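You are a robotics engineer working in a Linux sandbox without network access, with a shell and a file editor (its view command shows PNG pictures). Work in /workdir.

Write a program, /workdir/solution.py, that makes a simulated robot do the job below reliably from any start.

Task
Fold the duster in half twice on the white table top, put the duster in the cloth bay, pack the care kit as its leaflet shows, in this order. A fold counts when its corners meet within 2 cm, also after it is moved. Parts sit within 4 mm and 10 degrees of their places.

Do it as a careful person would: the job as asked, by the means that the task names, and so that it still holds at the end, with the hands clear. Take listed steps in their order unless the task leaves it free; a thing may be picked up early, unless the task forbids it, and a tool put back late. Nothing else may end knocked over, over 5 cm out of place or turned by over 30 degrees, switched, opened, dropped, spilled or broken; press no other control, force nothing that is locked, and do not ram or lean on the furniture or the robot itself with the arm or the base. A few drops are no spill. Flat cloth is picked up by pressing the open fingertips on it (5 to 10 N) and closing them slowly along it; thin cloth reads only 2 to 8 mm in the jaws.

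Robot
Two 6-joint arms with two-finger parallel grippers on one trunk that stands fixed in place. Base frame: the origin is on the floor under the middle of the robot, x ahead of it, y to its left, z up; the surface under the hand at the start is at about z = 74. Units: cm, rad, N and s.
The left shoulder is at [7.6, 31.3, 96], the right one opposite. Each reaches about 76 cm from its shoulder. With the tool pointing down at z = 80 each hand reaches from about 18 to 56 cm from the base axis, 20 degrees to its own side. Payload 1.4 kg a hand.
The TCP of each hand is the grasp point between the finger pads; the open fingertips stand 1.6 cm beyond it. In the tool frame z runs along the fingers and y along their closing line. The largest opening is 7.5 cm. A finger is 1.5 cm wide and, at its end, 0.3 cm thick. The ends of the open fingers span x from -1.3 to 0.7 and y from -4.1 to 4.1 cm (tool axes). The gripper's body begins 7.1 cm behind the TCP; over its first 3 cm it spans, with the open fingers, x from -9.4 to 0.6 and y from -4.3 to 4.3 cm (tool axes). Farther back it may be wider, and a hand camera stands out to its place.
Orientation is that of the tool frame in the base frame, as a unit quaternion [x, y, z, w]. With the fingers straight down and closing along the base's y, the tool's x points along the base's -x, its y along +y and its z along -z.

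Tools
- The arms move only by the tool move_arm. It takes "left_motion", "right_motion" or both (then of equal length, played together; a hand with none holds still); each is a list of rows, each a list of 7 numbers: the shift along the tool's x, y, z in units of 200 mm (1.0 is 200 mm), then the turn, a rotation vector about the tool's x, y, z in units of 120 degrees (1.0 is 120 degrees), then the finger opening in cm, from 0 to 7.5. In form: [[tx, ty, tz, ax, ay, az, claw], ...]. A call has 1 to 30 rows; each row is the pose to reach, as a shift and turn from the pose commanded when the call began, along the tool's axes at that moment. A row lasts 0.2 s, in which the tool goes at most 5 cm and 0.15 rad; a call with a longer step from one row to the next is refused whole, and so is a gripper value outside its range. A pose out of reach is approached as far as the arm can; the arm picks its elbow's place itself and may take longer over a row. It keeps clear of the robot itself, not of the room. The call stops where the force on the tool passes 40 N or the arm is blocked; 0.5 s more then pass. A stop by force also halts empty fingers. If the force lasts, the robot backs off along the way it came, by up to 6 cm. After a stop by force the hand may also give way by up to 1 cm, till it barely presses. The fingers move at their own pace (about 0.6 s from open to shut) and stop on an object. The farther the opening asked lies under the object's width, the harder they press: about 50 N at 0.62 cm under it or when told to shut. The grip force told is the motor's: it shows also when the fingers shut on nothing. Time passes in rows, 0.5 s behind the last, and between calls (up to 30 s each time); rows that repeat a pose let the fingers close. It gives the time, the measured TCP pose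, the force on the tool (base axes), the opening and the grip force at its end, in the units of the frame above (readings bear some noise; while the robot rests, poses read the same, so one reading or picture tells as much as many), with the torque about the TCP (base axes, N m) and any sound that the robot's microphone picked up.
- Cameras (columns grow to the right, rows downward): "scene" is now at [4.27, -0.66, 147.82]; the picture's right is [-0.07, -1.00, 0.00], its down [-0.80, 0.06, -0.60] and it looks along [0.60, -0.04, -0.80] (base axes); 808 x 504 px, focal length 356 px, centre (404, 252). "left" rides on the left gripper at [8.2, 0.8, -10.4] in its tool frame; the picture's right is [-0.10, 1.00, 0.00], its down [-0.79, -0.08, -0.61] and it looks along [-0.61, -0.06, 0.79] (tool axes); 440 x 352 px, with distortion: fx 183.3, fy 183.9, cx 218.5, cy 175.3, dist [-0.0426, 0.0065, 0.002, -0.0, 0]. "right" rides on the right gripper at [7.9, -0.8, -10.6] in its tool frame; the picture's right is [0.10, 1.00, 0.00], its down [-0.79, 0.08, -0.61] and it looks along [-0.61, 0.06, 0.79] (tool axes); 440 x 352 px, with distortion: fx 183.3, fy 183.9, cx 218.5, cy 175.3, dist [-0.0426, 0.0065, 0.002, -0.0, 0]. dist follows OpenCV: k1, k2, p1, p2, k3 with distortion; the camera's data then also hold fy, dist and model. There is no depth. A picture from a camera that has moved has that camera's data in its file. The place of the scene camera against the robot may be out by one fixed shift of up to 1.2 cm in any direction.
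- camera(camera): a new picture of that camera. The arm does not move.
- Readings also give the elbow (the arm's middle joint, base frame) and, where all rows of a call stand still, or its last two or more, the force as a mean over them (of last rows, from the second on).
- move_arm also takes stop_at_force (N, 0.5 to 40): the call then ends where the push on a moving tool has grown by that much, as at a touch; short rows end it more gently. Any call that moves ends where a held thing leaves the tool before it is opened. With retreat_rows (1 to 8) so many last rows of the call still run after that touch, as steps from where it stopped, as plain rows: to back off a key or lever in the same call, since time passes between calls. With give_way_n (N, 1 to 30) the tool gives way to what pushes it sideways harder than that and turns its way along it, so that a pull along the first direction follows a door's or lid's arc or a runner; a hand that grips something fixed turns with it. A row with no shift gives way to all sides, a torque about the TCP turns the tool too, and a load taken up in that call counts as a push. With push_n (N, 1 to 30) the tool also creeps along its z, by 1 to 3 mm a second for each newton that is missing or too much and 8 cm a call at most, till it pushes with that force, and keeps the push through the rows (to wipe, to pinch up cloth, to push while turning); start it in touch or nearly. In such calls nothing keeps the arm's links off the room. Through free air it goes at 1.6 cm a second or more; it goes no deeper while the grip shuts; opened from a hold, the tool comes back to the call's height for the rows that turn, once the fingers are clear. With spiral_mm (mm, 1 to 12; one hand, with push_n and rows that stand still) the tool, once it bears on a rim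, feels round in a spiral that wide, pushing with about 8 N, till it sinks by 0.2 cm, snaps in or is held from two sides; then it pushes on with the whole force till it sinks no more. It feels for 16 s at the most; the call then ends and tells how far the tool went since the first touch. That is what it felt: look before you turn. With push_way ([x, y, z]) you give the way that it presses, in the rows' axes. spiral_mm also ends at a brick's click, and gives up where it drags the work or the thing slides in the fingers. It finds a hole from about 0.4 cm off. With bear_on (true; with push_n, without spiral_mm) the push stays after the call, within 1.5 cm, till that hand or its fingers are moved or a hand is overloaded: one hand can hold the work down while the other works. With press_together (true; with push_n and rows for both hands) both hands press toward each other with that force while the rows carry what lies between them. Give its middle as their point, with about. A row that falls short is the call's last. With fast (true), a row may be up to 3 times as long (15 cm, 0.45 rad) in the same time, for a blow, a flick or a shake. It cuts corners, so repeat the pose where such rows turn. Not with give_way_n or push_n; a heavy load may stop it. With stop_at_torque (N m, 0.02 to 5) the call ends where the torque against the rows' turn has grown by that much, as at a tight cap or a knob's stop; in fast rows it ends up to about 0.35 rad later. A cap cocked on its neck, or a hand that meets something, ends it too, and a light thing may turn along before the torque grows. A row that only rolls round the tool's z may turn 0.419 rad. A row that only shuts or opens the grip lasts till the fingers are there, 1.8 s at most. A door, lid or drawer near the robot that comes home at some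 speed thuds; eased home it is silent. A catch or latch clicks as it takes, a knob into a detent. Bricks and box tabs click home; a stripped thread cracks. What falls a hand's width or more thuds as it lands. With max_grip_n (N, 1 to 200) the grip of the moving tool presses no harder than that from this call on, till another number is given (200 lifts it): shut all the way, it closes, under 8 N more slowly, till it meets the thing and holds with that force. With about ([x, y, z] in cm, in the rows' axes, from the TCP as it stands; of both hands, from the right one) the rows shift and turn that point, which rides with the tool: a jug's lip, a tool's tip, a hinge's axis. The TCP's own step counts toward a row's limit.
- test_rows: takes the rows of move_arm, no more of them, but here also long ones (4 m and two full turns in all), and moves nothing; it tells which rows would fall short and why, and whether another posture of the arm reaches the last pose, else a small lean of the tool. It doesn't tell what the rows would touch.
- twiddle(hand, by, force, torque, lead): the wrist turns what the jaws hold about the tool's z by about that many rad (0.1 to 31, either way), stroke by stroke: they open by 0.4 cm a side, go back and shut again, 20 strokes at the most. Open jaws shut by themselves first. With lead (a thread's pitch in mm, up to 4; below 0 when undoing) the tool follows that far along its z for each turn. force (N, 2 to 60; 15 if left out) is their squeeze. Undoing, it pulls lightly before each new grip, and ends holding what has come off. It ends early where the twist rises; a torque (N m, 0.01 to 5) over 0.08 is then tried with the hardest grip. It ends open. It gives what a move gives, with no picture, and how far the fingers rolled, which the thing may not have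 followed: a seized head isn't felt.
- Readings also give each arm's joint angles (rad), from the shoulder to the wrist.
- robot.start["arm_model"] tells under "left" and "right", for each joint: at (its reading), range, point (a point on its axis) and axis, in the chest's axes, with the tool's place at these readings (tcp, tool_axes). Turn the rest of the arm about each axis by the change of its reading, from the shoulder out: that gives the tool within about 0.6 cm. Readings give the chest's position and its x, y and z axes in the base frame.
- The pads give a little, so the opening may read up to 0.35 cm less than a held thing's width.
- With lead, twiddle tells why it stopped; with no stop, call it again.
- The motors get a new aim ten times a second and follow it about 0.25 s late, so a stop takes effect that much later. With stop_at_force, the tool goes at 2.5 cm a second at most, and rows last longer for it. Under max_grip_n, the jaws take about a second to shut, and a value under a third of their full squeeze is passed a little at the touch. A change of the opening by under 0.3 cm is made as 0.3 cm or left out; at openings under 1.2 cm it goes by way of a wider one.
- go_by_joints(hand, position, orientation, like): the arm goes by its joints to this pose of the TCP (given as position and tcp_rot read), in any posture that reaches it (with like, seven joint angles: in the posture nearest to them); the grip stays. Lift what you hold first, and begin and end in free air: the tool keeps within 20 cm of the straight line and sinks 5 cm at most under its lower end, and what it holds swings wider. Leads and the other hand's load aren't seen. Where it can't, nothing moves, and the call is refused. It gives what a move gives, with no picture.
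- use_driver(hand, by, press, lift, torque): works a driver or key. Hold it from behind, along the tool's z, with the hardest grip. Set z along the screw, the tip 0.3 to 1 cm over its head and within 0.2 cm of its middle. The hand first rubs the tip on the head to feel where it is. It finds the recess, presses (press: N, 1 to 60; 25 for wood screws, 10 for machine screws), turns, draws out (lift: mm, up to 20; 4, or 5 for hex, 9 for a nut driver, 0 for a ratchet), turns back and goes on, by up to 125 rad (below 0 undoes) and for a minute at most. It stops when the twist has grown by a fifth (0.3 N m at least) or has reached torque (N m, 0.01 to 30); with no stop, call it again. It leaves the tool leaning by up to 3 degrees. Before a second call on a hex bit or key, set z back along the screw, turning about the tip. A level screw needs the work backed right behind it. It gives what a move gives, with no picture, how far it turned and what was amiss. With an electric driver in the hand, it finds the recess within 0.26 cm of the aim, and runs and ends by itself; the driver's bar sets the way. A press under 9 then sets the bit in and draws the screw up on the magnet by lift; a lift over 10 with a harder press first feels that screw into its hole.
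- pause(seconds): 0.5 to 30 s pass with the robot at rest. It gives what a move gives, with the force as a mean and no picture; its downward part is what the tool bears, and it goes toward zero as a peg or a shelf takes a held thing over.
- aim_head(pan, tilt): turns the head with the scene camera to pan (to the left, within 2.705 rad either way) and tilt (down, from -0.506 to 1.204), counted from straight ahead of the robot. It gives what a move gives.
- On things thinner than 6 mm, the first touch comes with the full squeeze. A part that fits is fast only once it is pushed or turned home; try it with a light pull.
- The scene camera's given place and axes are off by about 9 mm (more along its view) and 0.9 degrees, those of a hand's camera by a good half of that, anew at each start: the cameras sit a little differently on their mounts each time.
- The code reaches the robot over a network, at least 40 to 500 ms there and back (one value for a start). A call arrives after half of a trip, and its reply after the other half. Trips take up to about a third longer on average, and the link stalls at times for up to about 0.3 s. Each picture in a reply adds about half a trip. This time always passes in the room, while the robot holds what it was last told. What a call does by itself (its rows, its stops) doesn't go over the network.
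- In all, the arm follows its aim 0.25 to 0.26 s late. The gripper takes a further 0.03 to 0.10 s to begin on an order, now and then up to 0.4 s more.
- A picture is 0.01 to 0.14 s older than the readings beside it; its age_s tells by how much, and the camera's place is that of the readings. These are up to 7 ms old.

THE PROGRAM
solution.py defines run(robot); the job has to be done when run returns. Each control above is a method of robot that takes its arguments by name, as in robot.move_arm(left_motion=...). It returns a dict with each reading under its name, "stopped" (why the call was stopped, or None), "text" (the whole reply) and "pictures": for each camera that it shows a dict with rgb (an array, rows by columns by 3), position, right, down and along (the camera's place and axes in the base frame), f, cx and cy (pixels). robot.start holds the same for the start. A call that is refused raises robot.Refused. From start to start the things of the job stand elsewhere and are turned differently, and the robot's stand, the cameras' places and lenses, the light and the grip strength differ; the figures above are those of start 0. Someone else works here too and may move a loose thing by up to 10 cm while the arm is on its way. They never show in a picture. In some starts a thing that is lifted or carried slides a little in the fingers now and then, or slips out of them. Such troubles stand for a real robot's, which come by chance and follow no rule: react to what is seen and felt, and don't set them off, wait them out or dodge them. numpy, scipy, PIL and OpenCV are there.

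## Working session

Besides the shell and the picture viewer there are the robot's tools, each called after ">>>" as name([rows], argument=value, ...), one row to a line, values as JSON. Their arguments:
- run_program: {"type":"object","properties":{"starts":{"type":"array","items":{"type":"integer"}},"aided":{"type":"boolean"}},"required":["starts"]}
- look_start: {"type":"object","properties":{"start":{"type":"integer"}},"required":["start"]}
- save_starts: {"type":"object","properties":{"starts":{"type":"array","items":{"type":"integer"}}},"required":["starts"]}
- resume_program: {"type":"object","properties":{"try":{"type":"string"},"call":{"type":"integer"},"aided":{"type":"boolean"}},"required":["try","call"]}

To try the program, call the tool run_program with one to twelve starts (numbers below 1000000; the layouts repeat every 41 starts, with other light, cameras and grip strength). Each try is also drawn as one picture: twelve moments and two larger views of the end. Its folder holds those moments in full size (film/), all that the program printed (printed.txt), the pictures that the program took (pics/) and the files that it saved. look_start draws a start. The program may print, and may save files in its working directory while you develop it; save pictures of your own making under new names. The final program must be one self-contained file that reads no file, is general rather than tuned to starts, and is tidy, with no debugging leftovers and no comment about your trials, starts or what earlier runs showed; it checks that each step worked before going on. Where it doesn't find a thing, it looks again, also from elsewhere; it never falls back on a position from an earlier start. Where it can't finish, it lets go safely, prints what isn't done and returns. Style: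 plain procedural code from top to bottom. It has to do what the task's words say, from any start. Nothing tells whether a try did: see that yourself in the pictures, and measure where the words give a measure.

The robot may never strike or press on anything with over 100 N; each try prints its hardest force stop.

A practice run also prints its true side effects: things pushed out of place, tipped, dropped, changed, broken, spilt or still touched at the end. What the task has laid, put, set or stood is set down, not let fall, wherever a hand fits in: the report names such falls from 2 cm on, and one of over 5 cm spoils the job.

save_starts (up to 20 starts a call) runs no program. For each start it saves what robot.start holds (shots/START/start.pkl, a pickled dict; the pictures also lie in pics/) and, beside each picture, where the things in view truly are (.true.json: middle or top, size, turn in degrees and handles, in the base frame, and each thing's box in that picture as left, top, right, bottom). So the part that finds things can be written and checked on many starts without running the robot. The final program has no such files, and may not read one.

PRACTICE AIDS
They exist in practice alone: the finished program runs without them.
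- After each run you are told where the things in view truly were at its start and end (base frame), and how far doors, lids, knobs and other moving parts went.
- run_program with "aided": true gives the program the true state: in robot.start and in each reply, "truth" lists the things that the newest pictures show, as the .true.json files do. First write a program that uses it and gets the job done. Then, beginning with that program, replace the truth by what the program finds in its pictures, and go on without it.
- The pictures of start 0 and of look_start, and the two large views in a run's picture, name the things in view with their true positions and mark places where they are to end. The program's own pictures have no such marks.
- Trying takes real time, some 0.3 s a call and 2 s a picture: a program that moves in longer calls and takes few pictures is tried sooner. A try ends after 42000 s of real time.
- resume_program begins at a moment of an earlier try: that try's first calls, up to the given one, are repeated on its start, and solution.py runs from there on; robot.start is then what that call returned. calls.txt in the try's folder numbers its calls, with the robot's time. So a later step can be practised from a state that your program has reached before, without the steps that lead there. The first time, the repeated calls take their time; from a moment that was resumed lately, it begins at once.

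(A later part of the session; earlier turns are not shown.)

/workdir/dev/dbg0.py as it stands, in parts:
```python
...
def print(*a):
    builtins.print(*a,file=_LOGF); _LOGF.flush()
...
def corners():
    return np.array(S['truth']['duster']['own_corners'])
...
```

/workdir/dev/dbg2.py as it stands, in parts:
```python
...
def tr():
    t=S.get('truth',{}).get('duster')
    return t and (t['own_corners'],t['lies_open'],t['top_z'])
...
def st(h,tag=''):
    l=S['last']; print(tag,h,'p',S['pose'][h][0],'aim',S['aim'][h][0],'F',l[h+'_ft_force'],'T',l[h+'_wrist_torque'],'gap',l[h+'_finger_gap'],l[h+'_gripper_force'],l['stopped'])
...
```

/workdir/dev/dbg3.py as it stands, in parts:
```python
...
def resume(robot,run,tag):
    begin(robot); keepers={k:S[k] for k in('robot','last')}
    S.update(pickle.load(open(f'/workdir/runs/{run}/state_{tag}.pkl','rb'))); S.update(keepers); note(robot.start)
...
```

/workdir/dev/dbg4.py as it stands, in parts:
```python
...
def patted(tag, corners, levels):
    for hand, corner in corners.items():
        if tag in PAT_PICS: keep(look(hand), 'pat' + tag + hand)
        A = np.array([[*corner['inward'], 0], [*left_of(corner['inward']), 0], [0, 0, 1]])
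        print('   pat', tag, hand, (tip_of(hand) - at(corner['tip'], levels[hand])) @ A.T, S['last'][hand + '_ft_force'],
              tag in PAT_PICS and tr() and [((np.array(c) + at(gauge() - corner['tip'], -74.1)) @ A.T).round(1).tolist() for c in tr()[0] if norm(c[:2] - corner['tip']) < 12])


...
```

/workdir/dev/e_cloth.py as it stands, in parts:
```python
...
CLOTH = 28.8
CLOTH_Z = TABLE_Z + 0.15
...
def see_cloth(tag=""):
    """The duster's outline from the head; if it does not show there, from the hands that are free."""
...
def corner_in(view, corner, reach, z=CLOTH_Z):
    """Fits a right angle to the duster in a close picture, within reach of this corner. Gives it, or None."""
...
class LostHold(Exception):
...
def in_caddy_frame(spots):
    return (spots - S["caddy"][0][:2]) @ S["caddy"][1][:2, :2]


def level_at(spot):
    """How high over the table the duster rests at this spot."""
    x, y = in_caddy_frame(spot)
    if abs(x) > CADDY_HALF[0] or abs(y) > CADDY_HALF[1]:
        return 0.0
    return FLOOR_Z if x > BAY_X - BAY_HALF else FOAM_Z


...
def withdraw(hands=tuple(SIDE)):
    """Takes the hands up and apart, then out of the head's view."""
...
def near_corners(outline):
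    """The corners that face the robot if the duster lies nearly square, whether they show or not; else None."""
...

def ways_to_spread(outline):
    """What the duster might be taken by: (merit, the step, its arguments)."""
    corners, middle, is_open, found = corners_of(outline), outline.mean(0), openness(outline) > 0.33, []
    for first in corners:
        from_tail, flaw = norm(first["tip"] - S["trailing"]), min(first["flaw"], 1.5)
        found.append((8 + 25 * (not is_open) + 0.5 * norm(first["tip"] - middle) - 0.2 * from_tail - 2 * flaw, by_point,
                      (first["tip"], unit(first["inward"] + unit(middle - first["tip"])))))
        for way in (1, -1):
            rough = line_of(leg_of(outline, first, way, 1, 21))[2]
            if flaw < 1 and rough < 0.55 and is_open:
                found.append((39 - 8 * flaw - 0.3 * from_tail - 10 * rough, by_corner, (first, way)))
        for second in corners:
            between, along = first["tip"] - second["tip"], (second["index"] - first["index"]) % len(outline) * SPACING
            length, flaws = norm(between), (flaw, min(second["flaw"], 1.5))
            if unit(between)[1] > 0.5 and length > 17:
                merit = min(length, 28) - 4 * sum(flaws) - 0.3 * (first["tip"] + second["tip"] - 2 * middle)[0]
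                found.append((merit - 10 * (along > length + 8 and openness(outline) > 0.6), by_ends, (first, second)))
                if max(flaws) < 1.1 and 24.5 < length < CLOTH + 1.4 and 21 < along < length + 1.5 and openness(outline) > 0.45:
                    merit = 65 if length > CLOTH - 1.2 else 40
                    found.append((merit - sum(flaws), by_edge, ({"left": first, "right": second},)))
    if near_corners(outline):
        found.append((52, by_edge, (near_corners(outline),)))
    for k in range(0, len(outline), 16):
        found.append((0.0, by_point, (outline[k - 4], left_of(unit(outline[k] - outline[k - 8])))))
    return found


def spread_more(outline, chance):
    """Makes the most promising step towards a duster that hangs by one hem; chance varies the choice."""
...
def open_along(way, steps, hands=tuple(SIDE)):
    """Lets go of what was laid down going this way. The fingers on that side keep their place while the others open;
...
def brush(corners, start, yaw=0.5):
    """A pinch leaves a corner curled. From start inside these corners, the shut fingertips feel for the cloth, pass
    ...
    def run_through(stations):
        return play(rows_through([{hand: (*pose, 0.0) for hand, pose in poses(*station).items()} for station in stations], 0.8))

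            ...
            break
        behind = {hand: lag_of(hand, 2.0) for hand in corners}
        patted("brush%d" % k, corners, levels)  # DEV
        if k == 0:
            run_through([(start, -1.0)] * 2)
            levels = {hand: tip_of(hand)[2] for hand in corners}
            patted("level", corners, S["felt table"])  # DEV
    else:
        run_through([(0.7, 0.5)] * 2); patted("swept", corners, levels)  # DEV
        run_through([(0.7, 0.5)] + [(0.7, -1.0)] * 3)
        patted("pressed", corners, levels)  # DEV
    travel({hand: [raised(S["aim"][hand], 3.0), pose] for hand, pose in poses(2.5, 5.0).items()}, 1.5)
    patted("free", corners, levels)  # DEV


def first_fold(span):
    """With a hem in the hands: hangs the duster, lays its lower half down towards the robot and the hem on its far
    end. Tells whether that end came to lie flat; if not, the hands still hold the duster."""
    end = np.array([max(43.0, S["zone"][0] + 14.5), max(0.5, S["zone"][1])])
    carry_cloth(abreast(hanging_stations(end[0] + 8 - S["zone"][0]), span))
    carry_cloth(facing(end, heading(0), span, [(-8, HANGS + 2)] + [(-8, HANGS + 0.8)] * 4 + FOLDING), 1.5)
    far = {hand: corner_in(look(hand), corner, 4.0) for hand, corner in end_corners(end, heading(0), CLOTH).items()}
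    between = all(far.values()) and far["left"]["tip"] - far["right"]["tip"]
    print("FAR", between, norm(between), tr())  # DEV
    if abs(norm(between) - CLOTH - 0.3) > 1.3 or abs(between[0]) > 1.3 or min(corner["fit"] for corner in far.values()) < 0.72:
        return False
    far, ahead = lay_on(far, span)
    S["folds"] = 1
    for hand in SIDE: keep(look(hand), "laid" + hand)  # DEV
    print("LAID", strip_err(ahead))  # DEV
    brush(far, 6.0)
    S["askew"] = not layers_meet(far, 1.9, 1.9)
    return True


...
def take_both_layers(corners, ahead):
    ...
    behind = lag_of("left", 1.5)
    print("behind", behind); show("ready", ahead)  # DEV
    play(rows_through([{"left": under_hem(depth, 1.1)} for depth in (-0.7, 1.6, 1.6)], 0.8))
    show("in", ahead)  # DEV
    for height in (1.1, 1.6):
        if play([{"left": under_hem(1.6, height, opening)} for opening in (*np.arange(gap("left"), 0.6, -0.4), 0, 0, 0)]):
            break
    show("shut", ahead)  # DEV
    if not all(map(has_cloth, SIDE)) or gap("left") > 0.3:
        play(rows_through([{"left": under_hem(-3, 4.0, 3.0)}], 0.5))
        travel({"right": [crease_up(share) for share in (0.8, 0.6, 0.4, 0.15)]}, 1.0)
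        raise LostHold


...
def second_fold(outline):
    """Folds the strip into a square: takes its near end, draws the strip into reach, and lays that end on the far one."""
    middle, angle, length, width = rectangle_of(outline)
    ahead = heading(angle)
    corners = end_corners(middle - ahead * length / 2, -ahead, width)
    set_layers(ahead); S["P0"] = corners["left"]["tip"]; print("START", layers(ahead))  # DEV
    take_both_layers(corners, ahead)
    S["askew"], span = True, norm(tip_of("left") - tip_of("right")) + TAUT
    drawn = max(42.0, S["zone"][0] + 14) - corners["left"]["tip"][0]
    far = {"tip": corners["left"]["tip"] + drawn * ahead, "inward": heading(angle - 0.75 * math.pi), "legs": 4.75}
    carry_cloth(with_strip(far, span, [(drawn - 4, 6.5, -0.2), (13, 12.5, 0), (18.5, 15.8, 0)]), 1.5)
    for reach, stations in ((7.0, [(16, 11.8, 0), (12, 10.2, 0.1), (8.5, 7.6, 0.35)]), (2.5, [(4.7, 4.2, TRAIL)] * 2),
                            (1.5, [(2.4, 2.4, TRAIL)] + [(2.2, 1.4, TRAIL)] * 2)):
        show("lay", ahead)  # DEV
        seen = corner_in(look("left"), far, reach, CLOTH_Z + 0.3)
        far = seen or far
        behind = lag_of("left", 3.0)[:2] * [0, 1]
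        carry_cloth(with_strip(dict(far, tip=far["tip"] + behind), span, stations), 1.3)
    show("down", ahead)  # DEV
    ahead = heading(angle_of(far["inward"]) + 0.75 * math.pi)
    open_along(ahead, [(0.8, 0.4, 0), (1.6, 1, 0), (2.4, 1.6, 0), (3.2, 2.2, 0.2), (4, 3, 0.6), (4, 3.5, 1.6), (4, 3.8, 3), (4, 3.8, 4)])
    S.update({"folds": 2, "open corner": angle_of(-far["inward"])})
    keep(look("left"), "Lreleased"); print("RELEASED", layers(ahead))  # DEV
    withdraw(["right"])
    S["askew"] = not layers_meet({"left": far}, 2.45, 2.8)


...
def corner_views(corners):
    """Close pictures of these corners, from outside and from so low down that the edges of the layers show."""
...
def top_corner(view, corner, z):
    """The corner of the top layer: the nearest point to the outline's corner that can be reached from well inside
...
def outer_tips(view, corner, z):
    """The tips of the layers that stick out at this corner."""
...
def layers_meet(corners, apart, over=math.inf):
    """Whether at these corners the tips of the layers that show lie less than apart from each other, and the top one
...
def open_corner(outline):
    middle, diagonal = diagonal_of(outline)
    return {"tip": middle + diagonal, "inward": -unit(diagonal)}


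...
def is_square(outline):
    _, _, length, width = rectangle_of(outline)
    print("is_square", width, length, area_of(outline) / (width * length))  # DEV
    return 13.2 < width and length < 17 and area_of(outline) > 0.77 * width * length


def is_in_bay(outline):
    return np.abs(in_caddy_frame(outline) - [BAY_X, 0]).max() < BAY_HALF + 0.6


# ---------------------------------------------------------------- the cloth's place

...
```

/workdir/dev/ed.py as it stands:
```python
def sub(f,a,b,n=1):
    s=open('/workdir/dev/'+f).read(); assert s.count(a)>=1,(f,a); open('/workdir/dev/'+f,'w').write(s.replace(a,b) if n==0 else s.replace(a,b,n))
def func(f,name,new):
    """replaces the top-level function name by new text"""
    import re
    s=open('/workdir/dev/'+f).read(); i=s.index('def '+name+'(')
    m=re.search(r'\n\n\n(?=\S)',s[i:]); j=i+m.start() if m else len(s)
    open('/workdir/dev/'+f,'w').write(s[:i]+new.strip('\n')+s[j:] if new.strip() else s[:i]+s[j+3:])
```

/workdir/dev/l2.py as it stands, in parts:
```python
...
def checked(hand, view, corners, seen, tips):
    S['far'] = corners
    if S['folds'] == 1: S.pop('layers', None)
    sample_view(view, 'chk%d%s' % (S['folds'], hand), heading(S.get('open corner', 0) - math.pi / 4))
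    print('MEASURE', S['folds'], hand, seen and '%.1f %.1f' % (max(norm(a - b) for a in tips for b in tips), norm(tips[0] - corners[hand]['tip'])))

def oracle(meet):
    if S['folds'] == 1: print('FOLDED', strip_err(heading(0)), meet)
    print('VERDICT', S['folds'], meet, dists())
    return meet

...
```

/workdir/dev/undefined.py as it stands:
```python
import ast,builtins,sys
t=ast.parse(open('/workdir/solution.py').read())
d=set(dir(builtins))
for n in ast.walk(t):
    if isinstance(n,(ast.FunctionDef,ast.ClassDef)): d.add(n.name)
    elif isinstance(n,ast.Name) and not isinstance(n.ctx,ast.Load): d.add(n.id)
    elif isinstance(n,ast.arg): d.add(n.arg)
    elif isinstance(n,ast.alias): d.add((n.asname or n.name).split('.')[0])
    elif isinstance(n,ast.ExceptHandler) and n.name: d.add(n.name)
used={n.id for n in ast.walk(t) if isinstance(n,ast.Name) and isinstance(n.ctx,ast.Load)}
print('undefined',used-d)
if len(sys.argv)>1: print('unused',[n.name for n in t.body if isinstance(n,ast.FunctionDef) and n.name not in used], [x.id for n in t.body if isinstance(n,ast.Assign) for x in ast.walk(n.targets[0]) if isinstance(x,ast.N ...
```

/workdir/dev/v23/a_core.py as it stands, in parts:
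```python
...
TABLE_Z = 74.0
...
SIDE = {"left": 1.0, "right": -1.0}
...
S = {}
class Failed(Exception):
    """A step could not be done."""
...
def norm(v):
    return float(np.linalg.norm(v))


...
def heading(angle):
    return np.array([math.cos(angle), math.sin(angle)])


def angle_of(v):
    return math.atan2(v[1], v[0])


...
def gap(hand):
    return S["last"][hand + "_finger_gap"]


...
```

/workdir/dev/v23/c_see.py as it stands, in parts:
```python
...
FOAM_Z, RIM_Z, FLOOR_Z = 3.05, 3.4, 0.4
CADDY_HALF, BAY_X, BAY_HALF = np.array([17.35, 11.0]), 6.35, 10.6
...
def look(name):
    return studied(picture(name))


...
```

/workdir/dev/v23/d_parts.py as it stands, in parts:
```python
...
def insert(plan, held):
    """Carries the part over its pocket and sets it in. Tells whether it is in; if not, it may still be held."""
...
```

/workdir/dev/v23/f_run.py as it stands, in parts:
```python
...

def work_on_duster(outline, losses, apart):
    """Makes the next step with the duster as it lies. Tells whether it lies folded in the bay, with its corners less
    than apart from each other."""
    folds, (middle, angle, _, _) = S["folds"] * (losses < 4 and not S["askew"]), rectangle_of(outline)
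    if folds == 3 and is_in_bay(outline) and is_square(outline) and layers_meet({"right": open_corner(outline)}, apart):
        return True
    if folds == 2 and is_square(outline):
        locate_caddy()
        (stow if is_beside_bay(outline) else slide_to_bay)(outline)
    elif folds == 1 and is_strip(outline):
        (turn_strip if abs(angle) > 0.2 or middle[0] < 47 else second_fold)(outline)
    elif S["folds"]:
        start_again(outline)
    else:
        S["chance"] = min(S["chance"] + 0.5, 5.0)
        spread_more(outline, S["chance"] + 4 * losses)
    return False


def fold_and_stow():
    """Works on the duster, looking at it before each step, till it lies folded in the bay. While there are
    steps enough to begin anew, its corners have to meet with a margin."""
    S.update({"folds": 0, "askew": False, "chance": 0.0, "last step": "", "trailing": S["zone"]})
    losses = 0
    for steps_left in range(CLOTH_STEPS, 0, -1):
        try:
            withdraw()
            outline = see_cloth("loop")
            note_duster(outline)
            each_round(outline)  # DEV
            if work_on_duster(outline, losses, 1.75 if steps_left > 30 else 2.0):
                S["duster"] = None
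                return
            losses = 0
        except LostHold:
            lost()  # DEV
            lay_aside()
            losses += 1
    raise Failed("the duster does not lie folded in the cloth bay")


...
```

```bash
cd /workdir/dev; cat x7.py; cat dbg4.py; sed -n '/^def play/,/^def park/p' a_core.py
```

```text
PAT_PICS = ('brush1', 'swept', 'pressed', 'free')
def run(robot):
    global first_fold
    resume(robot, '205_start70', 'edge33')
    real = first_fold; first_fold = lambda span: False
    for k in range(3):
        if k == 2: first_fold = real
        withdraw(); outline = see_cloth('loop'); spread_more(outline, 0)
    withdraw(); see_cloth('loop')

def uvz(p):
    O, U = S['frame']
    q = np.atleast_2d(p) - at(O, 74)
    return np.stack([q[:, :2] @ U, q[:, :2] @ -left_of(U), q[:, 2]], 1).round(1).tolist()

def state(tag):
    if not tr(): return
    C = np.array(tr()[0])[S['layers']] + at(gauge(), 0)
    print(tag, uvz(C), 'L', uvz(tip_of('left')), gap('left'), 'max', max(dists()))

def set_layers(U):
    C = np.array(tr()[0]); o = np.argsort(C[:, :2] @ U); far, near = list(o[2:]), list(o[:2])
    mate = {f: next((n for n in near if (n - f) % 2), near[0]) for f in far}
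    far.sort(key=lambda f: C[f, 2] + C[mate[f], 2])
    S['layers'] = [far[0], far[1], mate[far[1]], mate[far[0]]]

def samples2(tag, O=None, U=None):
    keep(look('left'), 'f2' + tag)
    if O is not None:
        S['frame'] = (O, U); set_layers(U)
    state(tag.upper())

def packet_views(outline):
    middle, diagonal = diagonal_of(outline)
    U = heading(S['open corner'] + math.pi / 4); V = -left_of(U); S['far'] = (middle, diagonal, outline)
    S['grip']['left'] = OPEN
    for k, (tag, u, v, z, yaw, pitch) in enumerate((('pktop', 3, 0, 6.5, 0, 0.15), ('pklow', 3.5, 1, 2.8, 0, 0.45), ('pkcorner', 5.4, 5.4, 3, -0.785, 0.15))):
        pose = holding('left', middle + u * U + v * V, z, tool(angle_of(-U) + yaw, pitch))
        if clearance(placed(hand_points(OPEN), pose), obstacles(('duster',))) > 0.5:
            travel({'left': [pose]}) if k else go_over('left', pose)
            sample_view(look('left'), tag, U)
    withdraw(['left'])

def samples1(end, ahead):
    S.pop('layers', None); S['ahead'] = ahead; S['far'] = (end, ahead)
    S['grip'].update(left=OPEN, right=OPEN)
    travel(facing(end, ahead, 25, [(2, 4.0)] * 2))
    for hand in SIDE: sample_view(look(hand), 'one' + hand, ahead)
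    print('FOLDED', strip_err(ahead))


def hanging(tag, hands):
    keep(picture('scene'), 'hang' + tag)
    if tr():
        C = np.array(tr()[0]) + at(gauge(), 0)
        print('HANG', tag, len(hands), 'below', (tip_of(list(hands)[0])[2] - C[:, 2]).round(1), dists())

def patted(tag, corners, levels):
    for hand, corner in corners.items():
        if tag in PAT_PICS: keep(look(hand), 'pat' + tag + hand)
        A = np.array([[*corner['inward'], 0], [*left_of(corner['inward']), 0], [0, 0, 1]])
        print('   pat', tag, hand, (tip_of(hand) - at(corner['tip'], levels[hand])) @ A.T, S['last'][hand + '_ft_force'],
              tag in PAT_PICS and tr() and [((np.array(c) + at(gauge() - corner['tip'], -74.1)) @ A.T).round(1).tolist() for c in tr()[0] if norm(c[:2] - corner['tip']) < 12])


def more_views(hand, corner):
    S['far'] = {hand: corner}; S['grip'][hand] = OPEN; lv = level_at(corner['tip'] + 5 * corner['inward'])
    for k, (inside, height, pitch) in enumerate(((6.5, 2.4 + 8 * lv, 0.62 - 0.5 * lv), (8, 2.2 + 3 * lv, 0.15), (7, 2.2 + 3 * lv, -0.3))):
        spot = corner['tip'] + inside * corner['inward']
        yaw = bearing(hand, spot) + np.clip(wrap(angle_of(corner["inward"]) - bearing(hand, spot)), -1.7, 1.7)
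        pose = holding(hand, spot, height, tool(yaw, pitch))
        travel({hand: [pose] * 2}) if k else approach({hand: pose})
        sample_view(look(hand), 'mv%d_%d%s' % (k, S['folds'], hand), heading(S.get('open corner', 0) - math.pi / 4))


def samples3(tag):
    for hand in SIDE: keep(look(hand), 'sq' + tag + hand)
    print('SQ', tag, layers(heading(0)), gap('left'), gap('right'), tip_of('left'), tip_of('right'), tr() and tr()[0][S['layers'][0]])

def tent(tag, ahead):
    sample_view(look('left'), 'tent' + tag, ahead) if tag == 'raised' else keep(look('left'), 'tent' + tag)
    if tag in ('raised', 'up'): keep(look('right'), 'tentR' + tag)
    if tr():
        A = np.array([[*ahead, 0], [*-left_of(ahead), 0], [0, 0, 1]]); O = at(tip_of('left')[:2], 74)
        C = np.array(tr()[0])[S['layers']] + at(gauge(), 0)
        print('TENT', tag, 'top/bottom', ((C[2:] - O) @ A.T).round(1).tolist(), 'tipz %.2f' % (tip_of('left')[2] - 74), 'K', ((tip_of('right') - O) @ A.T).round(1), 'F', S['last']['left_ft_force'][2], gap('left'), gap('right'), 'far', C[0].round(1))

def near_corner3(p):
    if not tr(): return
    E = np.array(tr()[0]) + at(gauge(), 0) - p; i = int(np.linalg.norm(E, axis=1).argmin()); return i, E[i].round(1).tolist()

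def show(tag, a):
    keep(look('left'), 'L' + tag)
    if not tr(): return
    A = np.array([[*a, 0], [*-left_of(a), 0], [0, 0, 1]]); O = at(S['P0'], 74)
    C = np.array(tr()[0])[S['layers']] + at(gauge(), 0)
    print('SHOW', tag, 'top/bot', ((C[2:] - O) @ A.T).round(1).tolist(), 'L', ((tip_of('left') - O) @ A.T).round(1), 'K', ((tip_of('right') - O) @ A.T).round(1),
          'in tool', ((C[2:] - tip_of('left')) @ S['pose']['left'][1]).round(1).tolist(), 'F', S['last']['left_ft_force'][2], gap('left'), gap('right'), 'far', ((C[:2] - O) @ A.T).round(1).tolist())


def play(frames, **options):
    """Runs rows given as {hand: (position, axes, opening)}; tells whether all of them ran in full."""
    frames = rows_through(frames, 14.0 if options.get("fast") else 4.6)
    for first in range(0, len(frames), 30):
        chunk = frames[first:first + 30]
        motions, sent = {}, {}
        for hand in chunk[0]:
            motions[hand + "_motion"] = []
            for p, R, opening in (frame[hand] for frame in chunk):
                sent[hand] = pose_for(hand, motor_joints(hand, p, R))
                motions[hand + "_motion"].append(row_of(chain(inverse(S["sent"][hand]), sent[hand]), opening))
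        reply = note(S["robot"].move_arm(**motions, **options))
        whole = not reply["stopped"] and "hand out of reach" not in reply["text"]
        for hand, (p, R, opening) in chunk[-1].items():
            S["grip"][hand], S["sent"][hand], S["aim"][hand] = opening, sent[hand], (p, R)
            if not whole or "push_n" in options or norm(p - S["pose"][hand][0]) > 6:
                resync(hand)
        if not whole:
            print("   PLAY", reply["stopped"], [l for l in reply["text"].split("\n") if "out of reach" in l])  # DEV
            return False
    return True


def rows_through(frames, step=4.6):
    """Fills in rows between frames so that no hand passes the limits of a row."""
    last = {hand: S["aim"][hand] for hand in frames[0]}
    rows = []
    for frame in frames:
        turns = {hand: rotvec(last[hand][1].T @ frame[hand][1]) for hand in frame}
        count = max(1, *(math.ceil(max(norm(frame[hand][0] - last[hand][0]) / step, norm(turns[hand]) / 0.135))
                         for hand in frame))
        for share in np.arange(1, count + 1) / count:
            rows.append({hand: (last[hand][0] + (p - last[hand][0]) * share,
                                last[hand][1] @ rot(turns[hand] * share), opening)
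                         for hand, (p, _, opening) in frame.items()})
        last = {hand: frame[hand][:2] for hand in frame}
    return rows


def reachable_pose(hand, p, angles):
    """The pose with these wrist angles, the fingers leaning outwards as much as the reach needs."""
    for lean in np.arange(0, 1.5, 0.015):
        R = wrist_pose(hand, p, angles - [lean, 0, 0])
        if margin(hand, p, R, slice(1, 4)) > 0.04:
            return R
    return wrist_pose(hand, p, angles)


def frames_along(ways, step=4.0):
    """Frames that take each hand through its list of (position, axes); the hands pass their way points together."""
    last = {hand: (S["aim"][hand][0], wrist_angles(hand, *S["aim"][hand])) for hand in ways}
    frames = []
    for goals in zip(*ways.values()):
        goals = {hand: (p, wrist_angles(hand, p, R)) for hand, (p, R) in zip(ways, goals)}
        count = max(1, *(math.ceil(max(norm(p - last[hand][0]) / step, np.abs(a - last[hand][1]).max() / 0.115))
                         for hand, (p, a) in goals.items()))
        for share in np.arange(1, count + 1) / count:
            frame = {}
            for hand, (p, angles) in goals.items():
                p0, angles0 = last[hand]
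                between = p0 + (p - p0) * share
                frame[hand] = (between, reachable_pose(hand, between, angles0 + (angles - angles0) * share),
                               S["grip"][hand])
            frames.append(frame)
        last = goals
    return frames


def travel(ways, step=4.0, **options):
    return play(frames_along(ways, step), **options)


def accepted(ways):
    """Asks the robot whether the hands could take their ways, from the second pose on, without meeting the robot itself."""
    motions = {hand + "_motion": [row_of(chain(inverse(S["sent"][hand]), pose_for(hand, motor_joints(hand, *pose))),
                                         S["grip"][hand]) for pose in way] for hand, way in ways.items()}
    for rows in motions.values():
        for before, row in zip(rows, rows[1:]):
            if math.dist(before[3:6], row[3:6]) > 1.5:
                row[3:6] = (row[3:6] - 3 * unit(row[3:6])).tolist()
    short = " ".join(re.findall(r"fall short: row ([\d, ]+)", S["robot"].test_rows(**motions)["text"]))
    return all(row == "1" for row in re.findall(r"\d+", short))


def has_room(hand, pose, spare=0.7):
    """Whether the hand keeps clear of the robot's own body at this pose, with some room to spare."""
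    p, R = pose
    if p[0] > 33 or p[2] > 98 and abs(p[1]) > 50:
        return True
    half_rolled = turned((p + [10, 0, 8], R), -0.6 * wrist_angles(hand, p, R)[2])
    return accepted({hand: [half_rolled, (p + [6, 0, 6], R), (p + [0, 0, 3], R), (p - [spare, 0, 0], R)]})


def with_room(hand, pose):
    """The same pose, moved as far ahead as it takes to clear the robot's own body."""
    return next(moved for moved in ((pose[0] + [ahead, 0, 0], pose[1]) for ahead in range(0, 32, 2))
                if has_room(hand, moved))


def straight(hand, p, R=None, step=3.0, rest=0, **options):
    """Moves in a straight line without changing the lean for the sake of reach."""
    frame = {hand: (np.asarray(p, float), S["aim"][hand][1] if R is None else R, S["grip"][hand])}
    return play(rows_through([frame], step) + [frame] * rest, **options)


def set_grip(hands, openings, **options):
    return play([{hand: (*S["aim"][hand], opening) for hand in hands} for opening in openings], **options)


def park(*hands):
```

```bash
cd /workdir/dev; mkdir -p v24a; cp a_core.py b_cal.py c_see.py d_parts.py e_cloth.py f_run.py l2.py v24a/; (for b in 164 165 185 199 200 201 202 203 204 205; do python3 s2.py "${b}_*" 2>/dev/null; done) > /tmp/st.txt; python3 - <<'E'
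import re,collections,numpy as np
rows=[]
for l in open('/tmp/st.txt'):
    parts=re.split(r' \d+=(\d+)',l)[1:]
    o=list(map(int,parts[0::2])); a=[p.strip() for p in parts[1::2]]
    for i in range(len(o)-1):
        k=a[i].split()[0] if a[i] else ''
        if k in('T','U','N','Et') or k=='E' and o[i]<80:
            prev=a[i-1].split()[0] if i and a[i-1] else '-'
            # steps till >=80
            n=next((j-i for j in range(i+1,len(o)) if o[j]>=80 or 'FOLDED' in a[j-1]),None)
            rows.append((k,o[i],o[i+1],'lost' in a[i],prev[:3],n))
for k in('T','N','U','Et','E'):
    for lo,hi in((0,27),(27,33),(33,40),(40,48),(48,58),(58,70),(70,101)):
        r=[x for x in rows if x[0]==k and lo<=x[1]<hi]
        if r: print(k,lo,hi,len(r),'mean %.0f'%np.mean([x[2] for x in r]),'lost',sum(x[3] for x in r),'togo %.1f'%np.mean([x[5] or 12 for x in r]),sorted(x[2] for x in r))
for k in 'UNT':
  for p in('T','N','U','-'):
    r=[x for x in rows if x[0]==k and x[4]==p]
    if r: print(p,'->',k,len(r),'before %.0f after %.0f'%(np.mean([x[1] for x in r]),np.mean([x[2] for x in r])),'P>=60 %.2f'%np.mean([x[2]>=60 for x in r]))
E
```

```text
T 0 27 116 mean 37 lost 0 togo 6.9 [14, 14, 18, 20, 20, 21, 21, 22, 22, 23, 23, 23, 23, 23, 24, 24, 24, 25, 25, 25, 25, 26, 26, 27, 27, 27, 27, 27, 28, 28, 28, 28, 28, 28, 28, 28, 30, 31, 32, 32, 32, 32, 32, 32, 32, 32, 33, 33, 33, 33, 34, 34, 34, 34, 35, 36, 36, 36, 37, 37, 37, 37, 38, 38, 38, 39, 40, 40, 41, 41, 42, 42, 43, 43, 43, 43, 43, 44, 45, 45, 45, 45, 45, 45, 45, 45, 46, 46, 46, 46, 47, 47, 47, 47, 47, 47, 48, 48, 49, 49, 49, 50, 51, 51, 51, 51, 52, 52, 52, 55, 56, 56, 59, 61, 61, 63]
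T 27 33 57 mean 37 lost 1 togo 8.3 [21, 22, 22, 23, 23, 23, 23, 24, 24, 25, 26, 27, 28, 28, 28, 28, 28, 30, 30, 31, 31, 32, 32, 32, 34, 34, 34, 35, 35, 35, 35, 36, 36, 40, 40, 41, 41, 42, 44, 45, 46, 46, 46, 47, 47, 48, 48, 49, 50, 50, 51, 51, 52, 53, 54, 59, 60]
T 33 40 12 mean 39 lost 0 togo 7.5 [22, 31, 34, 37, 38, 40, 40, 40, 42, 46, 48, 50]
T 40 48 19 mean 42 lost 1 togo 9.3 [28, 30, 30, 31, 33, 38, 38, 41, 42, 42, 43, 43, 44, 45, 49, 50, 51, 56, 61]
T 48 58 8 mean 47 lost 0 togo 8.8 [34, 34, 46, 47, 48, 48, 50, 72]
T 70 101 2 mean 41 lost 0 togo 6.0 [39, 43]
N 0 27 4 mean 30 lost 0 togo 12.5 [22, 23, 30, 45]
N 27 33 9 mean 30 lost 0 togo 9.7 [23, 24, 25, 26, 27, 30, 35, 36, 43]
N 33 40 28 mean 42 lost 0 togo 7.4 [20, 23, 24, 26, 27, 27, 28, 28, 34, 34, 34, 35, 36, 37, 44, 44, 45, 46, 48, 49, 52, 53, 53, 54, 63, 66, 75, 83]
N 40 48 27 mean 52 lost 1 togo 6.9 [32, 33, 33, 34, 35, 38, 40, 41, 43, 45, 46, 47, 49, 50, 52, 53, 54, 54, 55, 60, 60, 70, 70, 72, 72, 73, 98]
N 48 58 25 mean 54 lost 0 togo 7.4 [28, 32, 33, 35, 39, 41, 41, 42, 43, 44, 44, 47, 47, 48, 50, 50, 63, 64, 67, 68, 73, 76, 80, 87, 97]
N 58 70 4 mean 56 lost 0 togo 7.5 [43, 46, 54, 83]
N 70 101 12 mean 66 lost 0 togo 5.1 [49, 50, 55, 64, 65, 65, 66, 67, 69, 80, 80, 86]
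U 27 33 4 mean 60 lost 0 togo 7.5 [44, 51, 66, 79]
U 33 40 34 mean 46 lost 3 togo 7.0 [28, 31, 32, 32, 34, 35, 36, 36, 36, 37, 37, 37, 38, 42, 42, 43, 43, 43, 43, 45, 45, 45, 46, 49, 49, 56, 57, 60, 62, 63, 69, 71, 76, 79]
U 40 48 58 mean 55 lost 4 togo 6.2 [31, 32, 35, 37, 37, 38, 38, 39, 41, 41, 42, 43, 43, 43, 43, 44, 45, 45, 45, 46, 47, 47, 47, 48, 50, 50, 51, 52, 52, 53, 55, 56, 56, 57, 59, 59, 59, 60, 61, 62, 64, 65, 66, 66, 67, 68, 68, 71, 71, 73, 74, 74, 75, 79, 79, 80, 85, 85]
U 48 58 50 mean 62 lost 3 togo 5.6 [38, 38, 43, 45, 45, 47, 48, 48, 49, 49, 51, 52, 52, 53, 54, 55, 56, 56, 56, 56, 57, 57, 57, 59, 59, 62, 63, 63, 64, 66, 66, 67, 67, 69, 72, 72, 72, 72, 73, 74, 74, 75, 76, 77, 78, 78, 79, 80, 87, 88]
U 58 70 26 mean 64 lost 2 togo 4.4 [37, 44, 47, 47, 47, 53, 57, 59, 61, 62, 64, 65, 69, 69, 70, 71, 71, 72, 72, 74, 74, 75, 75, 77, 77, 82]
U 70 101 30 mean 67 lost 6 togo 3.0 [39, 49, 53, 54, 57, 57, 57, 59, 60, 60, 62, 62, 63, 63, 64, 65, 67, 71, 72, 72, 73, 73, 76, 77, 80, 83, 84, 85, 87, 93]
Et 40 48 3 mean 48 lost 0 togo 6.3 [16, 53, 76]
Et 48 58 10 mean 72 lost 3 togo 3.2 [56, 56, 56, 70, 77, 80, 80, 82, 83, 84]
Et 58 70 1 mean 85 lost 0 togo 1.0 [85]
E 48 58 2 mean 90 lost 0 togo 1.0 [85, 95]
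E 58 70 36 mean 87 lost 1 togo 1.2 [56, 61, 75, 77, 79, 80, 80, 81, 81, 82, 82, 85, 85, 85, 85, 86, 87, 87, 87, 88, 89, 89, 94, 95, 95, 95, 96, 96, 96, 97, 97, 98, 98, 98, 99, 99]
E 70 101 50 mean 83 lost 1 togo 1.7 [49, 51, 51, 51, 51, 65, 71, 72, 73, 74, 75, 76, 79, 79, 80, 81, 82, 82, 85, 85, 86, 86, 86, 86, 87, 87, 87, 88, 88, 88, 88, 88, 89, 90, 90, 92, 93, 94, 94, 95, 96, 96, 96, 96, 97, 97, 97, 98, 98, 98]
T -> U 75 before 44 after 56 P>=60 0.40
N -> U 48 before 52 after 57 P>=60 0.44
U -> U 56 before 56 after 59 P>=60 0.50
T -> N 49 before 38 after 45 P>=60 0.20
N -> N 1 before 34 after 46 P>=60 0.00
U -> N 49 before 51 after 51 P>=60 0.33
T -> T 70 before 28 after 36 P>=60 0.01
N -> T 40 before 36 after 39 P>=60 0.05
U -> T 12 before 40 after 38 P>=60 0.00
- -> T 60 before 22 after 39 P>=60 0.05
```

```bash
cd /workdir/dev; cat > /tmp/e.py <<'E'
import sys; sys.path.insert(0,'/workdir/dev')
from ed import *
f='e_cloth.py'
# brush
sub(f,'''        run_through([(0.7, 0.5)] * 2); patted("swept", corners, levels)  # DEV
''','')
# 1 heading lock
sub(f,'''        seen = corner_in(look("left"), far, reach, CLOTH_Z + 0.3)
        far = seen or far
''','''        far["tip"] = (corner_in(look("left"), far, reach, CLOTH_Z + 0.3) or far)["tip"]
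''')
sub(f,'''    ahead = heading(angle_of(far["inward"]) + 0.75 * math.pi)
    open_along(ahead, [(0.8''','''    open_along(ahead, [(0.8''')
sub(f,'''    S["askew"] = not layers_meet({"left": far}, 2.45, 2.8)
''','''    check_fold({"left": far}, 2.05)
''')
sub(f,'''    S["askew"] = not layers_meet(far, 1.9, 1.9)
''','''    check_fold(far, 2.3)
''')
# 3 aborts
sub(f,'''    if abs(norm(between) - CLOTH - 0.3) > 1.3 or abs(between[0]) > 1.3 or min(corner["fit"] for corner in far.values()) < 0.72:
''','''    if abs(norm(between) - CLOTH - 0.3) > 1.3 or abs(between[0]) > 1.5 or \\
            any(corner["fit"] < 0.68 + 0.04 * corner["blunt"] for corner in far.values()):
''')
# 4 verifier
func(f,'layers_meet','''def layers_apart(corners, laid_on=False):
    """How far apart the tips of the layers lie at these corners. If a layer was just laid on them, this takes in how
    far it overhangs and hides them."""
    views, found = corner_views(corners), []
    for hand, corner in corners.items():
        z = CLOTH_Z + 0.2 + level_at(corner["tip"] + 5 * corner["inward"])
        seen = corner_in(views[hand], dict(corner, legs=6.0), 3.0, z)
        if seen is None:
            checked(hand, views[hand], corners, seen, None); oracle(99)  # DEV
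            return math.inf
        tips = [top_corner(views[hand], seen, z), seen["tip"], *outer_tips(views[hand], seen, z)]
        found += [norm(a - b) for a in tips for b in tips]
        found.append(laid_on * (norm(tips[0] - corner["tip"]) - norm(tips[0] - tips[1]) + 0.7))
        checked(hand, views[hand], corners, seen, tips)  # DEV
    oracle(round(max(found), 1))  # DEV
    return max(found)


def check_fold(corners, limit):
    """Notes whether the layers lie too far apart at the corners of a new fold. If it is close, they are brushed first."""
    apart = layers_apart(corners, True)
    if limit - 0.5 < apart < limit + 2:
        brush(corners, 6.0)
        apart = layers_apart(corners, True)
    S["askew"] = apart > limit
''')
# 6 is_in_bay
func(f,'is_in_bay','''def is_in_bay(outline):
    """Whether the head sees all of the duster within the bay's rim."""
    at_rim = outline * (1 - RIM_Z / 74)
    return np.abs(in_caddy_frame(at_rim) - [BAY_X, 0]).max() < BAY_HALF + 0.6
''')
# 7 guard
sub(f,'''    if not all(map(has_cloth, SIDE)) or gap("left") > 0.3:
''','''    if not all(map(has_cloth, SIDE)) or not 0.185 * (S["losses"] < 2) < gap("left") < 0.3:
''')
# 2 near ears
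sub(f,'''def ways_to_spread(outline):''','''def by_brush(_, corners):
    """Brushes these curled corners open, which face the robot."""
    print("BRUSHNEAR", {hand: round(corner["ear"], 1) for hand, corner in corners.items()}, tr())  # DEV
    brush(corners, 8.0, -0.5)
    return True


def ways_to_spread(outline):''')
sub(f,'''    if near_corners(outline):
        found.append((52, by_edge, (near_corners(outline),)))
''','''    near = near_corners(outline)
    if near:
        found.append((52, by_edge, (near,)))
        curled = {hand: corner for hand, corner in near.items() if 1.5 < corner["ear"] < 7}
        if curled and S["last step"] == "by_edge":
            found.append((70, by_brush, (curled,)))
''')
func(f,'spread_more','''def spread_more(outline):
    """Makes the most promising step towards a duster that hangs by one hem. The longer this takes, the more the choice
    is varied; a step is not readily made twice running, least of all after a mishap."""
    def rank(way):
        again = (way[1].__name__ == S["last step"]) * ((way[1] is not by_corner) + S["losses"])
        return (S["chance"] + 4 * S["losses"]) * S["dice"].normal() - way[0] + 15 * again

    S["chance"] = min(S["chance"] + 0.5, 5.0)
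    for _, step, arguments in sorted(ways_to_spread(outline), key=rank):
        S["last step"] = step.__name__
        if step(outline, *arguments):
            return
    raise Failed("the duster lies out of reach")
''')
f='f_run.py'
sub(f,'''def work_on_duster(outline, losses, apart):''','''def work_on_duster(outline, apart):''')
sub(f,'''(losses < 4 and not''','''(S["losses"] < 4 and not''')
sub(f,'''    if folds == 3 and is_in_bay(outline) and is_square(outline) and layers_meet({"right": open_corner(outline)}, apart):
''','''    # Where no more than one tip shows, the top layer overhangs the others by an unknown length.
    if folds == 3 and is_in_bay(outline) and is_square(outline) and 0.5 < layers_apart({"right": open_corner(outline)}) < apart:
''')
sub(f,'''        S["chance"] = min(S["chance"] + 0.5, 5.0)
        spread_more(outline, S["chance"] + 4 * losses)
''','''        spread_more(outline)
''')
sub(f,'''"chance": 0.0, "last step": "", "trailing": S["zone"]})
    losses = 0
''','''"losses": 0, "chance": 0.0, "last step": "", "trailing": S["zone"]})
''')
sub(f,'work_on_duster(outline, losses, 1.75','work_on_duster(outline, 1.75')
sub(f,'''            losses = 0
''','''            S["losses"] = 0
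''')
sub(f,'''            losses += 1
''','''            S["losses"] += 1
''')
E
python3 /tmp/e.py; sed -n 1,62p f_run.py; grep -h INBAY ../runs/205_*/log.txt ../runs/185_*/log.txt | cut -c1-100; grep -n "^RIM_Z\|^BAY_X\|RIM_Z =" *.py | head -3; grep -n "def look" -A22 a_core.py b_cal.py c_see.py | head -50
```

```text
# ---------------------------------------------------------------- the job

CLOTH_STEPS = 120


def start_again(outline):
    """Forgets the folds that have gone wrong, and notes a place where the duster has a free corner."""
    middle, angle, length, width = rectangle_of(outline)
    print("REJECTED", S["folds"], dists())  # DEV
    if S["folds"] == 1:
        S["trailing"] = middle + left_of(heading(angle)) * width / 2 - heading(angle) * length / 2
    else:
        S["trailing"] = open_corner(outline)["tip"]
    was_strip = S["folds"] == 1 and abs(angle) > 1.1 and length > 27 and width < 18
    S.update(folds=0, chance=0.0)
    if was_strip:
        unfold(outline)


def work_on_duster(outline, apart):
    """Makes the next step with the duster as it lies. Tells whether it lies folded in the bay, with its corners less
    than apart from each other."""
    folds, (middle, angle, _, _) = S["folds"] * (S["losses"] < 4 and not S["askew"]), rectangle_of(outline)
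    # Where no more than one tip shows, the top layer overhangs the others by an unknown length.
    if folds == 3 and is_in_bay(outline) and is_square(outline) and 0.5 < layers_apart({"right": open_corner(outline)}) < apart:
        return True
    if folds == 2 and is_square(outline):
        locate_caddy()
        (stow if is_beside_bay(outline) else slide_to_bay)(outline)
    elif folds == 1 and is_strip(outline):
        (turn_strip if abs(angle) > 0.2 or middle[0] < 47 else second_fold)(outline)
    elif S["folds"]:
        start_again(outline)
    else:
        spread_more(outline)
    return False


def fold_and_stow():
    """Works on the duster, looking at it before each step, till it lies folded in the bay. While there are
    steps enough to begin anew, its corners have to meet with a margin."""
    S.update({"folds": 0, "askew": False, "losses": 0, "chance": 0.0, "last step": "", "trailing": S["zone"]})
    for steps_left in range(CLOTH_STEPS, 0, -1):
        try:
            withdraw()
            outline = see_cloth("loop")
            note_duster(outline)
            each_round(outline)  # DEV
            if work_on_duster(outline, 1.75 if steps_left > 30 else 2.0):
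                S["duster"] = None
                return
            S["losses"] = 0
        except LostHold:
            lost()  # DEV
            lay_aside()
            S["losses"] += 1
    raise Failed("the duster does not lie folded in the cloth bay")


def get_ready():
 729.8 INBAY False [ -8.21 -11.28] [9.02 6.07]
1504.9 INBAY True [-7.33 -9.05] [9.12 6.83]
 921.6 INBAY False [ -8.82 -12.82] [9.55 6.18]
1417.1 INBAY False [ -8.82 -12.07] [9.18 5.43]
 583.7 INBAY True [-6.99 -8.4 ] [9.39 6.68]
1886.9 INBAY True [-5.95 -7.16] [9.3  8.24]
1900.8 INBAY True [-6.53 -8.14] [10.19  8.81]
 698.7 INBAY True [ -8.65 -11.02] [9.63 6.11]
1807.5 INBAY True [-6.26 -8.74] [9.96 7.23]
 947.9 INBAY True [-7.6  -9.63] [8.73 6.61]
 708.0 INBAY True [-8.69 -6.14] [7.69 9.49]
 609.1 INBAY True [-8.46 -8.11] [7.53 9.14]
 656.6 INBAY True [ -8.85 -10.4 ] [6.91 5.97]
 789.6 INBAY True [-7.07 -5.88] [9.53 9.  ]
1314.2 INBAY True [ -8.91 -10.67] [7.89 7.02]
c_see.py:144:def look(name):
c_see.py-145-    return studied(picture(name))
c_see.py-146-
c_see.py-147-
c_see.py-148-def likeness(view, colour):
c_see.py-149-    """For each pixel, from 0 to 1, how well it has this colour."""
c_see.py-150-    if colour not in view["likeness"]:
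c_see.py-151-        centre, tolerance = np.float32(COLOURS[colour]).reshape(2, 3)
c_see.py-152-        view["likeness"][colour] = np.exp(-0.5 * (((view["tones"] - centre) / tolerance) ** 2).sum(2))
c_see.py-153-    return view["likeness"][colour]
c_see.py-154-
c_see.py-155-
c_see.py-156-def edges_seen(shape, view, places, R):
c_see.py-157-    """For the shape at each of the places: its edge points, their pixels and normals, and which of them show."""
c_see.py-158-    points, directions, normals, others, crease = shape["edges"]
c_see.py-159-    points = places[:, None] + points @ R.T
c_see.py-160-    to_camera = view["pose"][0] - points
c_see.py-161-    first, second = ((to_camera * (n @ R.T)).sum(-1) > 0 for n in (normals, others))
c_see.py-162-    pixels = project(view, points)
c_see.py-163-    along = unit(project(view, points + 0.05 * directions @ R.T) - pixels)
c_see.py-164-    shows = ((first != second) | (first & crease)) & (sample(view["free"], pixels, 0) > 0)
c_see.py-165-    return points, pixels, along[..., ::-1] * [-1, 1], shows
c_see.py-166-
```

```bash
cd /workdir/dev; grep -n "^BASE\|^PLATE\|^TABLE_Z\|^SIDE\|RIM_Z,\|, RIM_Z =" a_core.py c_see.py | head; cat > /tmp/e.py <<'E'
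import sys; sys.path.insert(0,'/workdir/dev')
from ed import *
f='e_cloth.py'
func(f,'is_in_bay','''def is_in_bay(outline):
    """Whether the head sees all of the duster within the bay's rim."""
    x, y, z = S["robot"].start["pictures"]["scene"]["position"]
    at_rim = outline + ([x, y] - outline) * RIM_Z / (z - TABLE_Z)
    return np.abs(in_caddy_frame(at_rim) - [BAY_X, 0]).max() < BAY_HALF + 1.0
''')
sub(f,'''    x, y, z = S["robot"].start["pictures"]["scene"]["position"]
    at_rim = outline + ([x, y] - outline) * RIM_Z / (z - TABLE_Z)
''','''    at_rim = outline + (HEAD[:2] - outline) * RIM_Z / (HEAD[2] - TABLE_Z)
''')
E
python3 /tmp/e.py; sed -n 1,40p a_core.py; cat dbg2.py | head -70
```

```text
a_core.py:12:TABLE_Z = 74.0
a_core.py:15:SIDE = {"left": 1.0, "right": -1.0}
a_core.py:21:BASE = {"left": np.array([6.0, 30.0, 96.0]), "right": np.array([6.0, -30.0, 96.0])}
a_core.py:22:PLATE = np.array([16.3, 46.0, 86.0])
c_see.py:68:FOAM_Z, RIM_Z, FLOOR_Z = 3.05, 3.4, 0.4
c_see.py:94:    edges += level_edges(BAY_X, 0, 11.0, 11.0, RIM_Z, 1.3, (0, 1, 3))
c_see.py:95:    edges += level_edges(BAY_X, 0, BAY_HALF, BAY_HALF, RIM_Z, 1.3)
"""Folds the duster twice, puts it in the cloth bay and packs the care kit."""
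import math
import re

import cv2
import numpy as np
from scipy.optimize import linear_sum_assignment
from scipy.spatial import cKDTree
from scipy.spatial.transform import Rotation

# Lengths are in cm and angles in rad. Poses are (position, axes) in the base frame, corrected by the calibration.
TABLE_Z = 74.0
OPEN = 7.5
UP = np.array([0.0, 0.0, 1.0])
SIDE = {"left": 1.0, "right": -1.0}
TIP = np.array([0.0, 0.0, 1.6])
FINGERS_DOWN = np.diag([-1.0, 1.0, -1.0])

# The arms' build: a yaw joint on a column, three pitch joints, a side joint and a roll joint.
# The columns stand on a plate, given by its front left top corner.
BASE = {"left": np.array([6.0, 30.0, 96.0]), "right": np.array([6.0, -30.0, 96.0])}
PLATE = np.array([16.3, 46.0, 86.0])
WRIST_IN_TOOL = np.array([-4.4, 0.0, -16.64])
UPPER, FORE, WRIST_LINK, SHOULDER_OUT, FORE_BEND = 26.4, 25.22, 7.39, 2.0, 0.2404
LOW = np.array([-2.58, -1.53, 0.55, -1.535, -1.535, -2.059])
HIGH = np.array([2.58, 2.05, 3.054, 1.535, 1.535, 2.059])

S = {}


class Failed(Exception):
    """A step could not be done."""


# ---------------------------------------------------------------- geometry

def rot(v):
    return cv2.Rodrigues(np.array(v, float))[0]




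import pickle, builtins
_LOGF=open('log.txt','w')
def print(*a):
    builtins.print('%6.1f'%S.get('last',{}).get('time',0),*a,file=_LOGF); _LOGF.flush()
np.set_printoptions(suppress=True,precision=2,linewidth=200)
d=math.radians
_N=[0]
TN={'pot':'touch up pot','tin':'green beeswax tin','bottle':'worktop oil bottle','cork':'cork block',**{c:c+' filler stick' for c in ("black", "brown", "yellow", "white")}}
def tr():
    t=S.get('truth',{}).get('duster')
    return t and (t['own_corners'],t['lies_open'],t['top_z'])
def keep(cam,tag,pts=(),shapes=(),k=1):
    _N[0]+=1
    im=cv2.resize(cam['rgb'][:,:,::-1],None,fx=k,fy=k,interpolation=cv2.INTER_CUBIC).copy()
    for p in pts:
        u=(project(cam,p)+.5)*k-.5; cv2.drawMarker(im,(int(round(u[0])),int(round(u[1]))),(255,0,0),cv2.MARKER_CROSS,9,1)
    for sh,pose in shapes:
        _,px,_,ok=edges_seen(sh,cam,pose[0][None],pose[1])
        for u in (px[ok]+.5)*k-.5: cv2.circle(im,(int(round(u[0])),int(round(u[1]))),0,(255,255,0),-1)
    cv2.imwrite(f's{_N[0]:03d}_{tag}.png',im if cam['name']=='scene' else im[::-1,::-1])
def snap(name='scene',tag=''):
    c=picture(name); keep(c,name+tag); print('snap',_N[0],name,tag,tr()); return c
def st(h,tag=''):
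    l=S['last']; print(tag,h,'p',S['pose'][h][0],'aim',S['aim'][h][0],'F',l[h+'_ft_force'],'T',l[h+'_wrist_torque'],'gap',l[h+'_finger_gap'],l[h+'_gripper_force'],l['stopped'])
def top(tag='',cam=None,pts=(),k=7,c=None):
    cam=cam or picture('scene'); _N[0]+=1
    c=c if c is not None else S['zone']['middle']
    x1,y1=c[0]+25,c[1]+25
    X,Y=np.meshgrid(x1-np.arange(50*k)/k,y1-np.arange(50*k)/k,indexing='ij')
    im=sample(cam['rgb'],project(cam,np.stack([X,Y,0*X+74.2],-1)))[:,:,::-1].copy()
    t=S['truth'].get('duster')
    if t:
        for i,q in enumerate(t['own_corners']): cv2.putText(im,str(i),(int((y1-q[1])*k)-4,int((x1-q[0])*k)+4),0,0.5,(255,0,0),1)
    for q in pts: cv2.drawMarker(im,(int((y1-q[1])*k),int((x1-q[0])*k)),(0,160,0),cv2.MARKER_CROSS,9,1)
    cv2.imwrite(f's{_N[0]:03d}_{tag}.png',im)
    print('top',_N[0],tag,tr())
    return cam
def dist():
    if not tr(): return
    C=np.array(tr()[0]); print('   dist',[round(norm(C[i]-C[j]),1) for i,j in((0,1),(1,2),(2,3),(3,0),(0,2),(1,3))])
def dump(tag):
    pickle.dump({k:v for k,v in S.items() if k not in('robot','last')},open(f'state_{tag}.pkl','wb'))
```

```bash
cd /workdir/dev; cat > /tmp/e.py <<'E'
import sys; sys.path.insert(0,'/workdir/dev')
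from ed import *
sub('a_core.py','''FINGERS_DOWN = np.diag([-1.0, 1.0, -1.0])
''','''FINGERS_DOWN = np.diag([-1.0, 1.0, -1.0])
HEAD = np.array([4.0, 0.0, 148.0])
''')
E
python3 /tmp/e.py; grep -n "\bHEAD\b" a_core.py b_cal.py c_see.py d_parts.py e_cloth.py dbg*.py
cat > x8.py <<'E'

PAT_PICS = ('brush1', 'pressed')
def run(robot):
    resume(robot, '205_start70', 'edge33'); S['losses'] = 0
    withdraw(); outline = see_cloth('loop'); by_brush(outline, near_corners(outline))
    withdraw(); see_cloth('loop')
E
./mk.sh l2.py; python3 undefined.py; cat t37.py | head -40; timeout 300 python3 t37.py 2>&1 | tail -5 | cut -c1-200; ./mk.sh l2.py x8.py
```

```text
a_core.py:18:HEAD = np.array([4.0, 0.0, 148.0])
e_cloth.py:1069:    at_rim = outline + (HEAD[:2] - outline) * RIM_Z / (HEAD[2] - TABLE_Z)
undefined set()
exec(open('/workdir/dev/t14.py').read().split("step(z+[14,0]")[0])
for tx,ty in ((51,3),(46,3),(46,-2),(46,-7)):
    S['table']=np.array([tx,ty],float); M.choose_zone(); S['caddy']=(np.array([tx-12.9,ty-32.5,74]),np.eye(3)); S['parts']={}
    y=max(-1.5,ty+56-tx); print(tx,ty,y)
    S.update(folds=1,askew=False)
    step(np.array([36,max(.5,S['zone'][1])]),-1.57,29,14.5)
    print(S['pose']['left'][0],S['pose']['right'][0])
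    M.see_cloth=lambda tag='':outline_of(M,np.array([49,y]),0,29,14.5)
    step(np.array([49,y]),0,29,14.5)
    step(np.array([35,y]),0,14.6,14.5)
  File "/workdir/dev/t37.py", line 6, in <module>
    step(np.array([36,max(.5,S['zone'][1])]),-1.57,29,14.5)
    ~~~~^^^^^^^^^^^^^^^^^^^^^^^^^^^^^^^^^^^^^^^^^^^^^^^^^^^
  File "<string>", line 8, in step
TypeError: work_on_duster() takes 2 positional arguments but 3 were given
```

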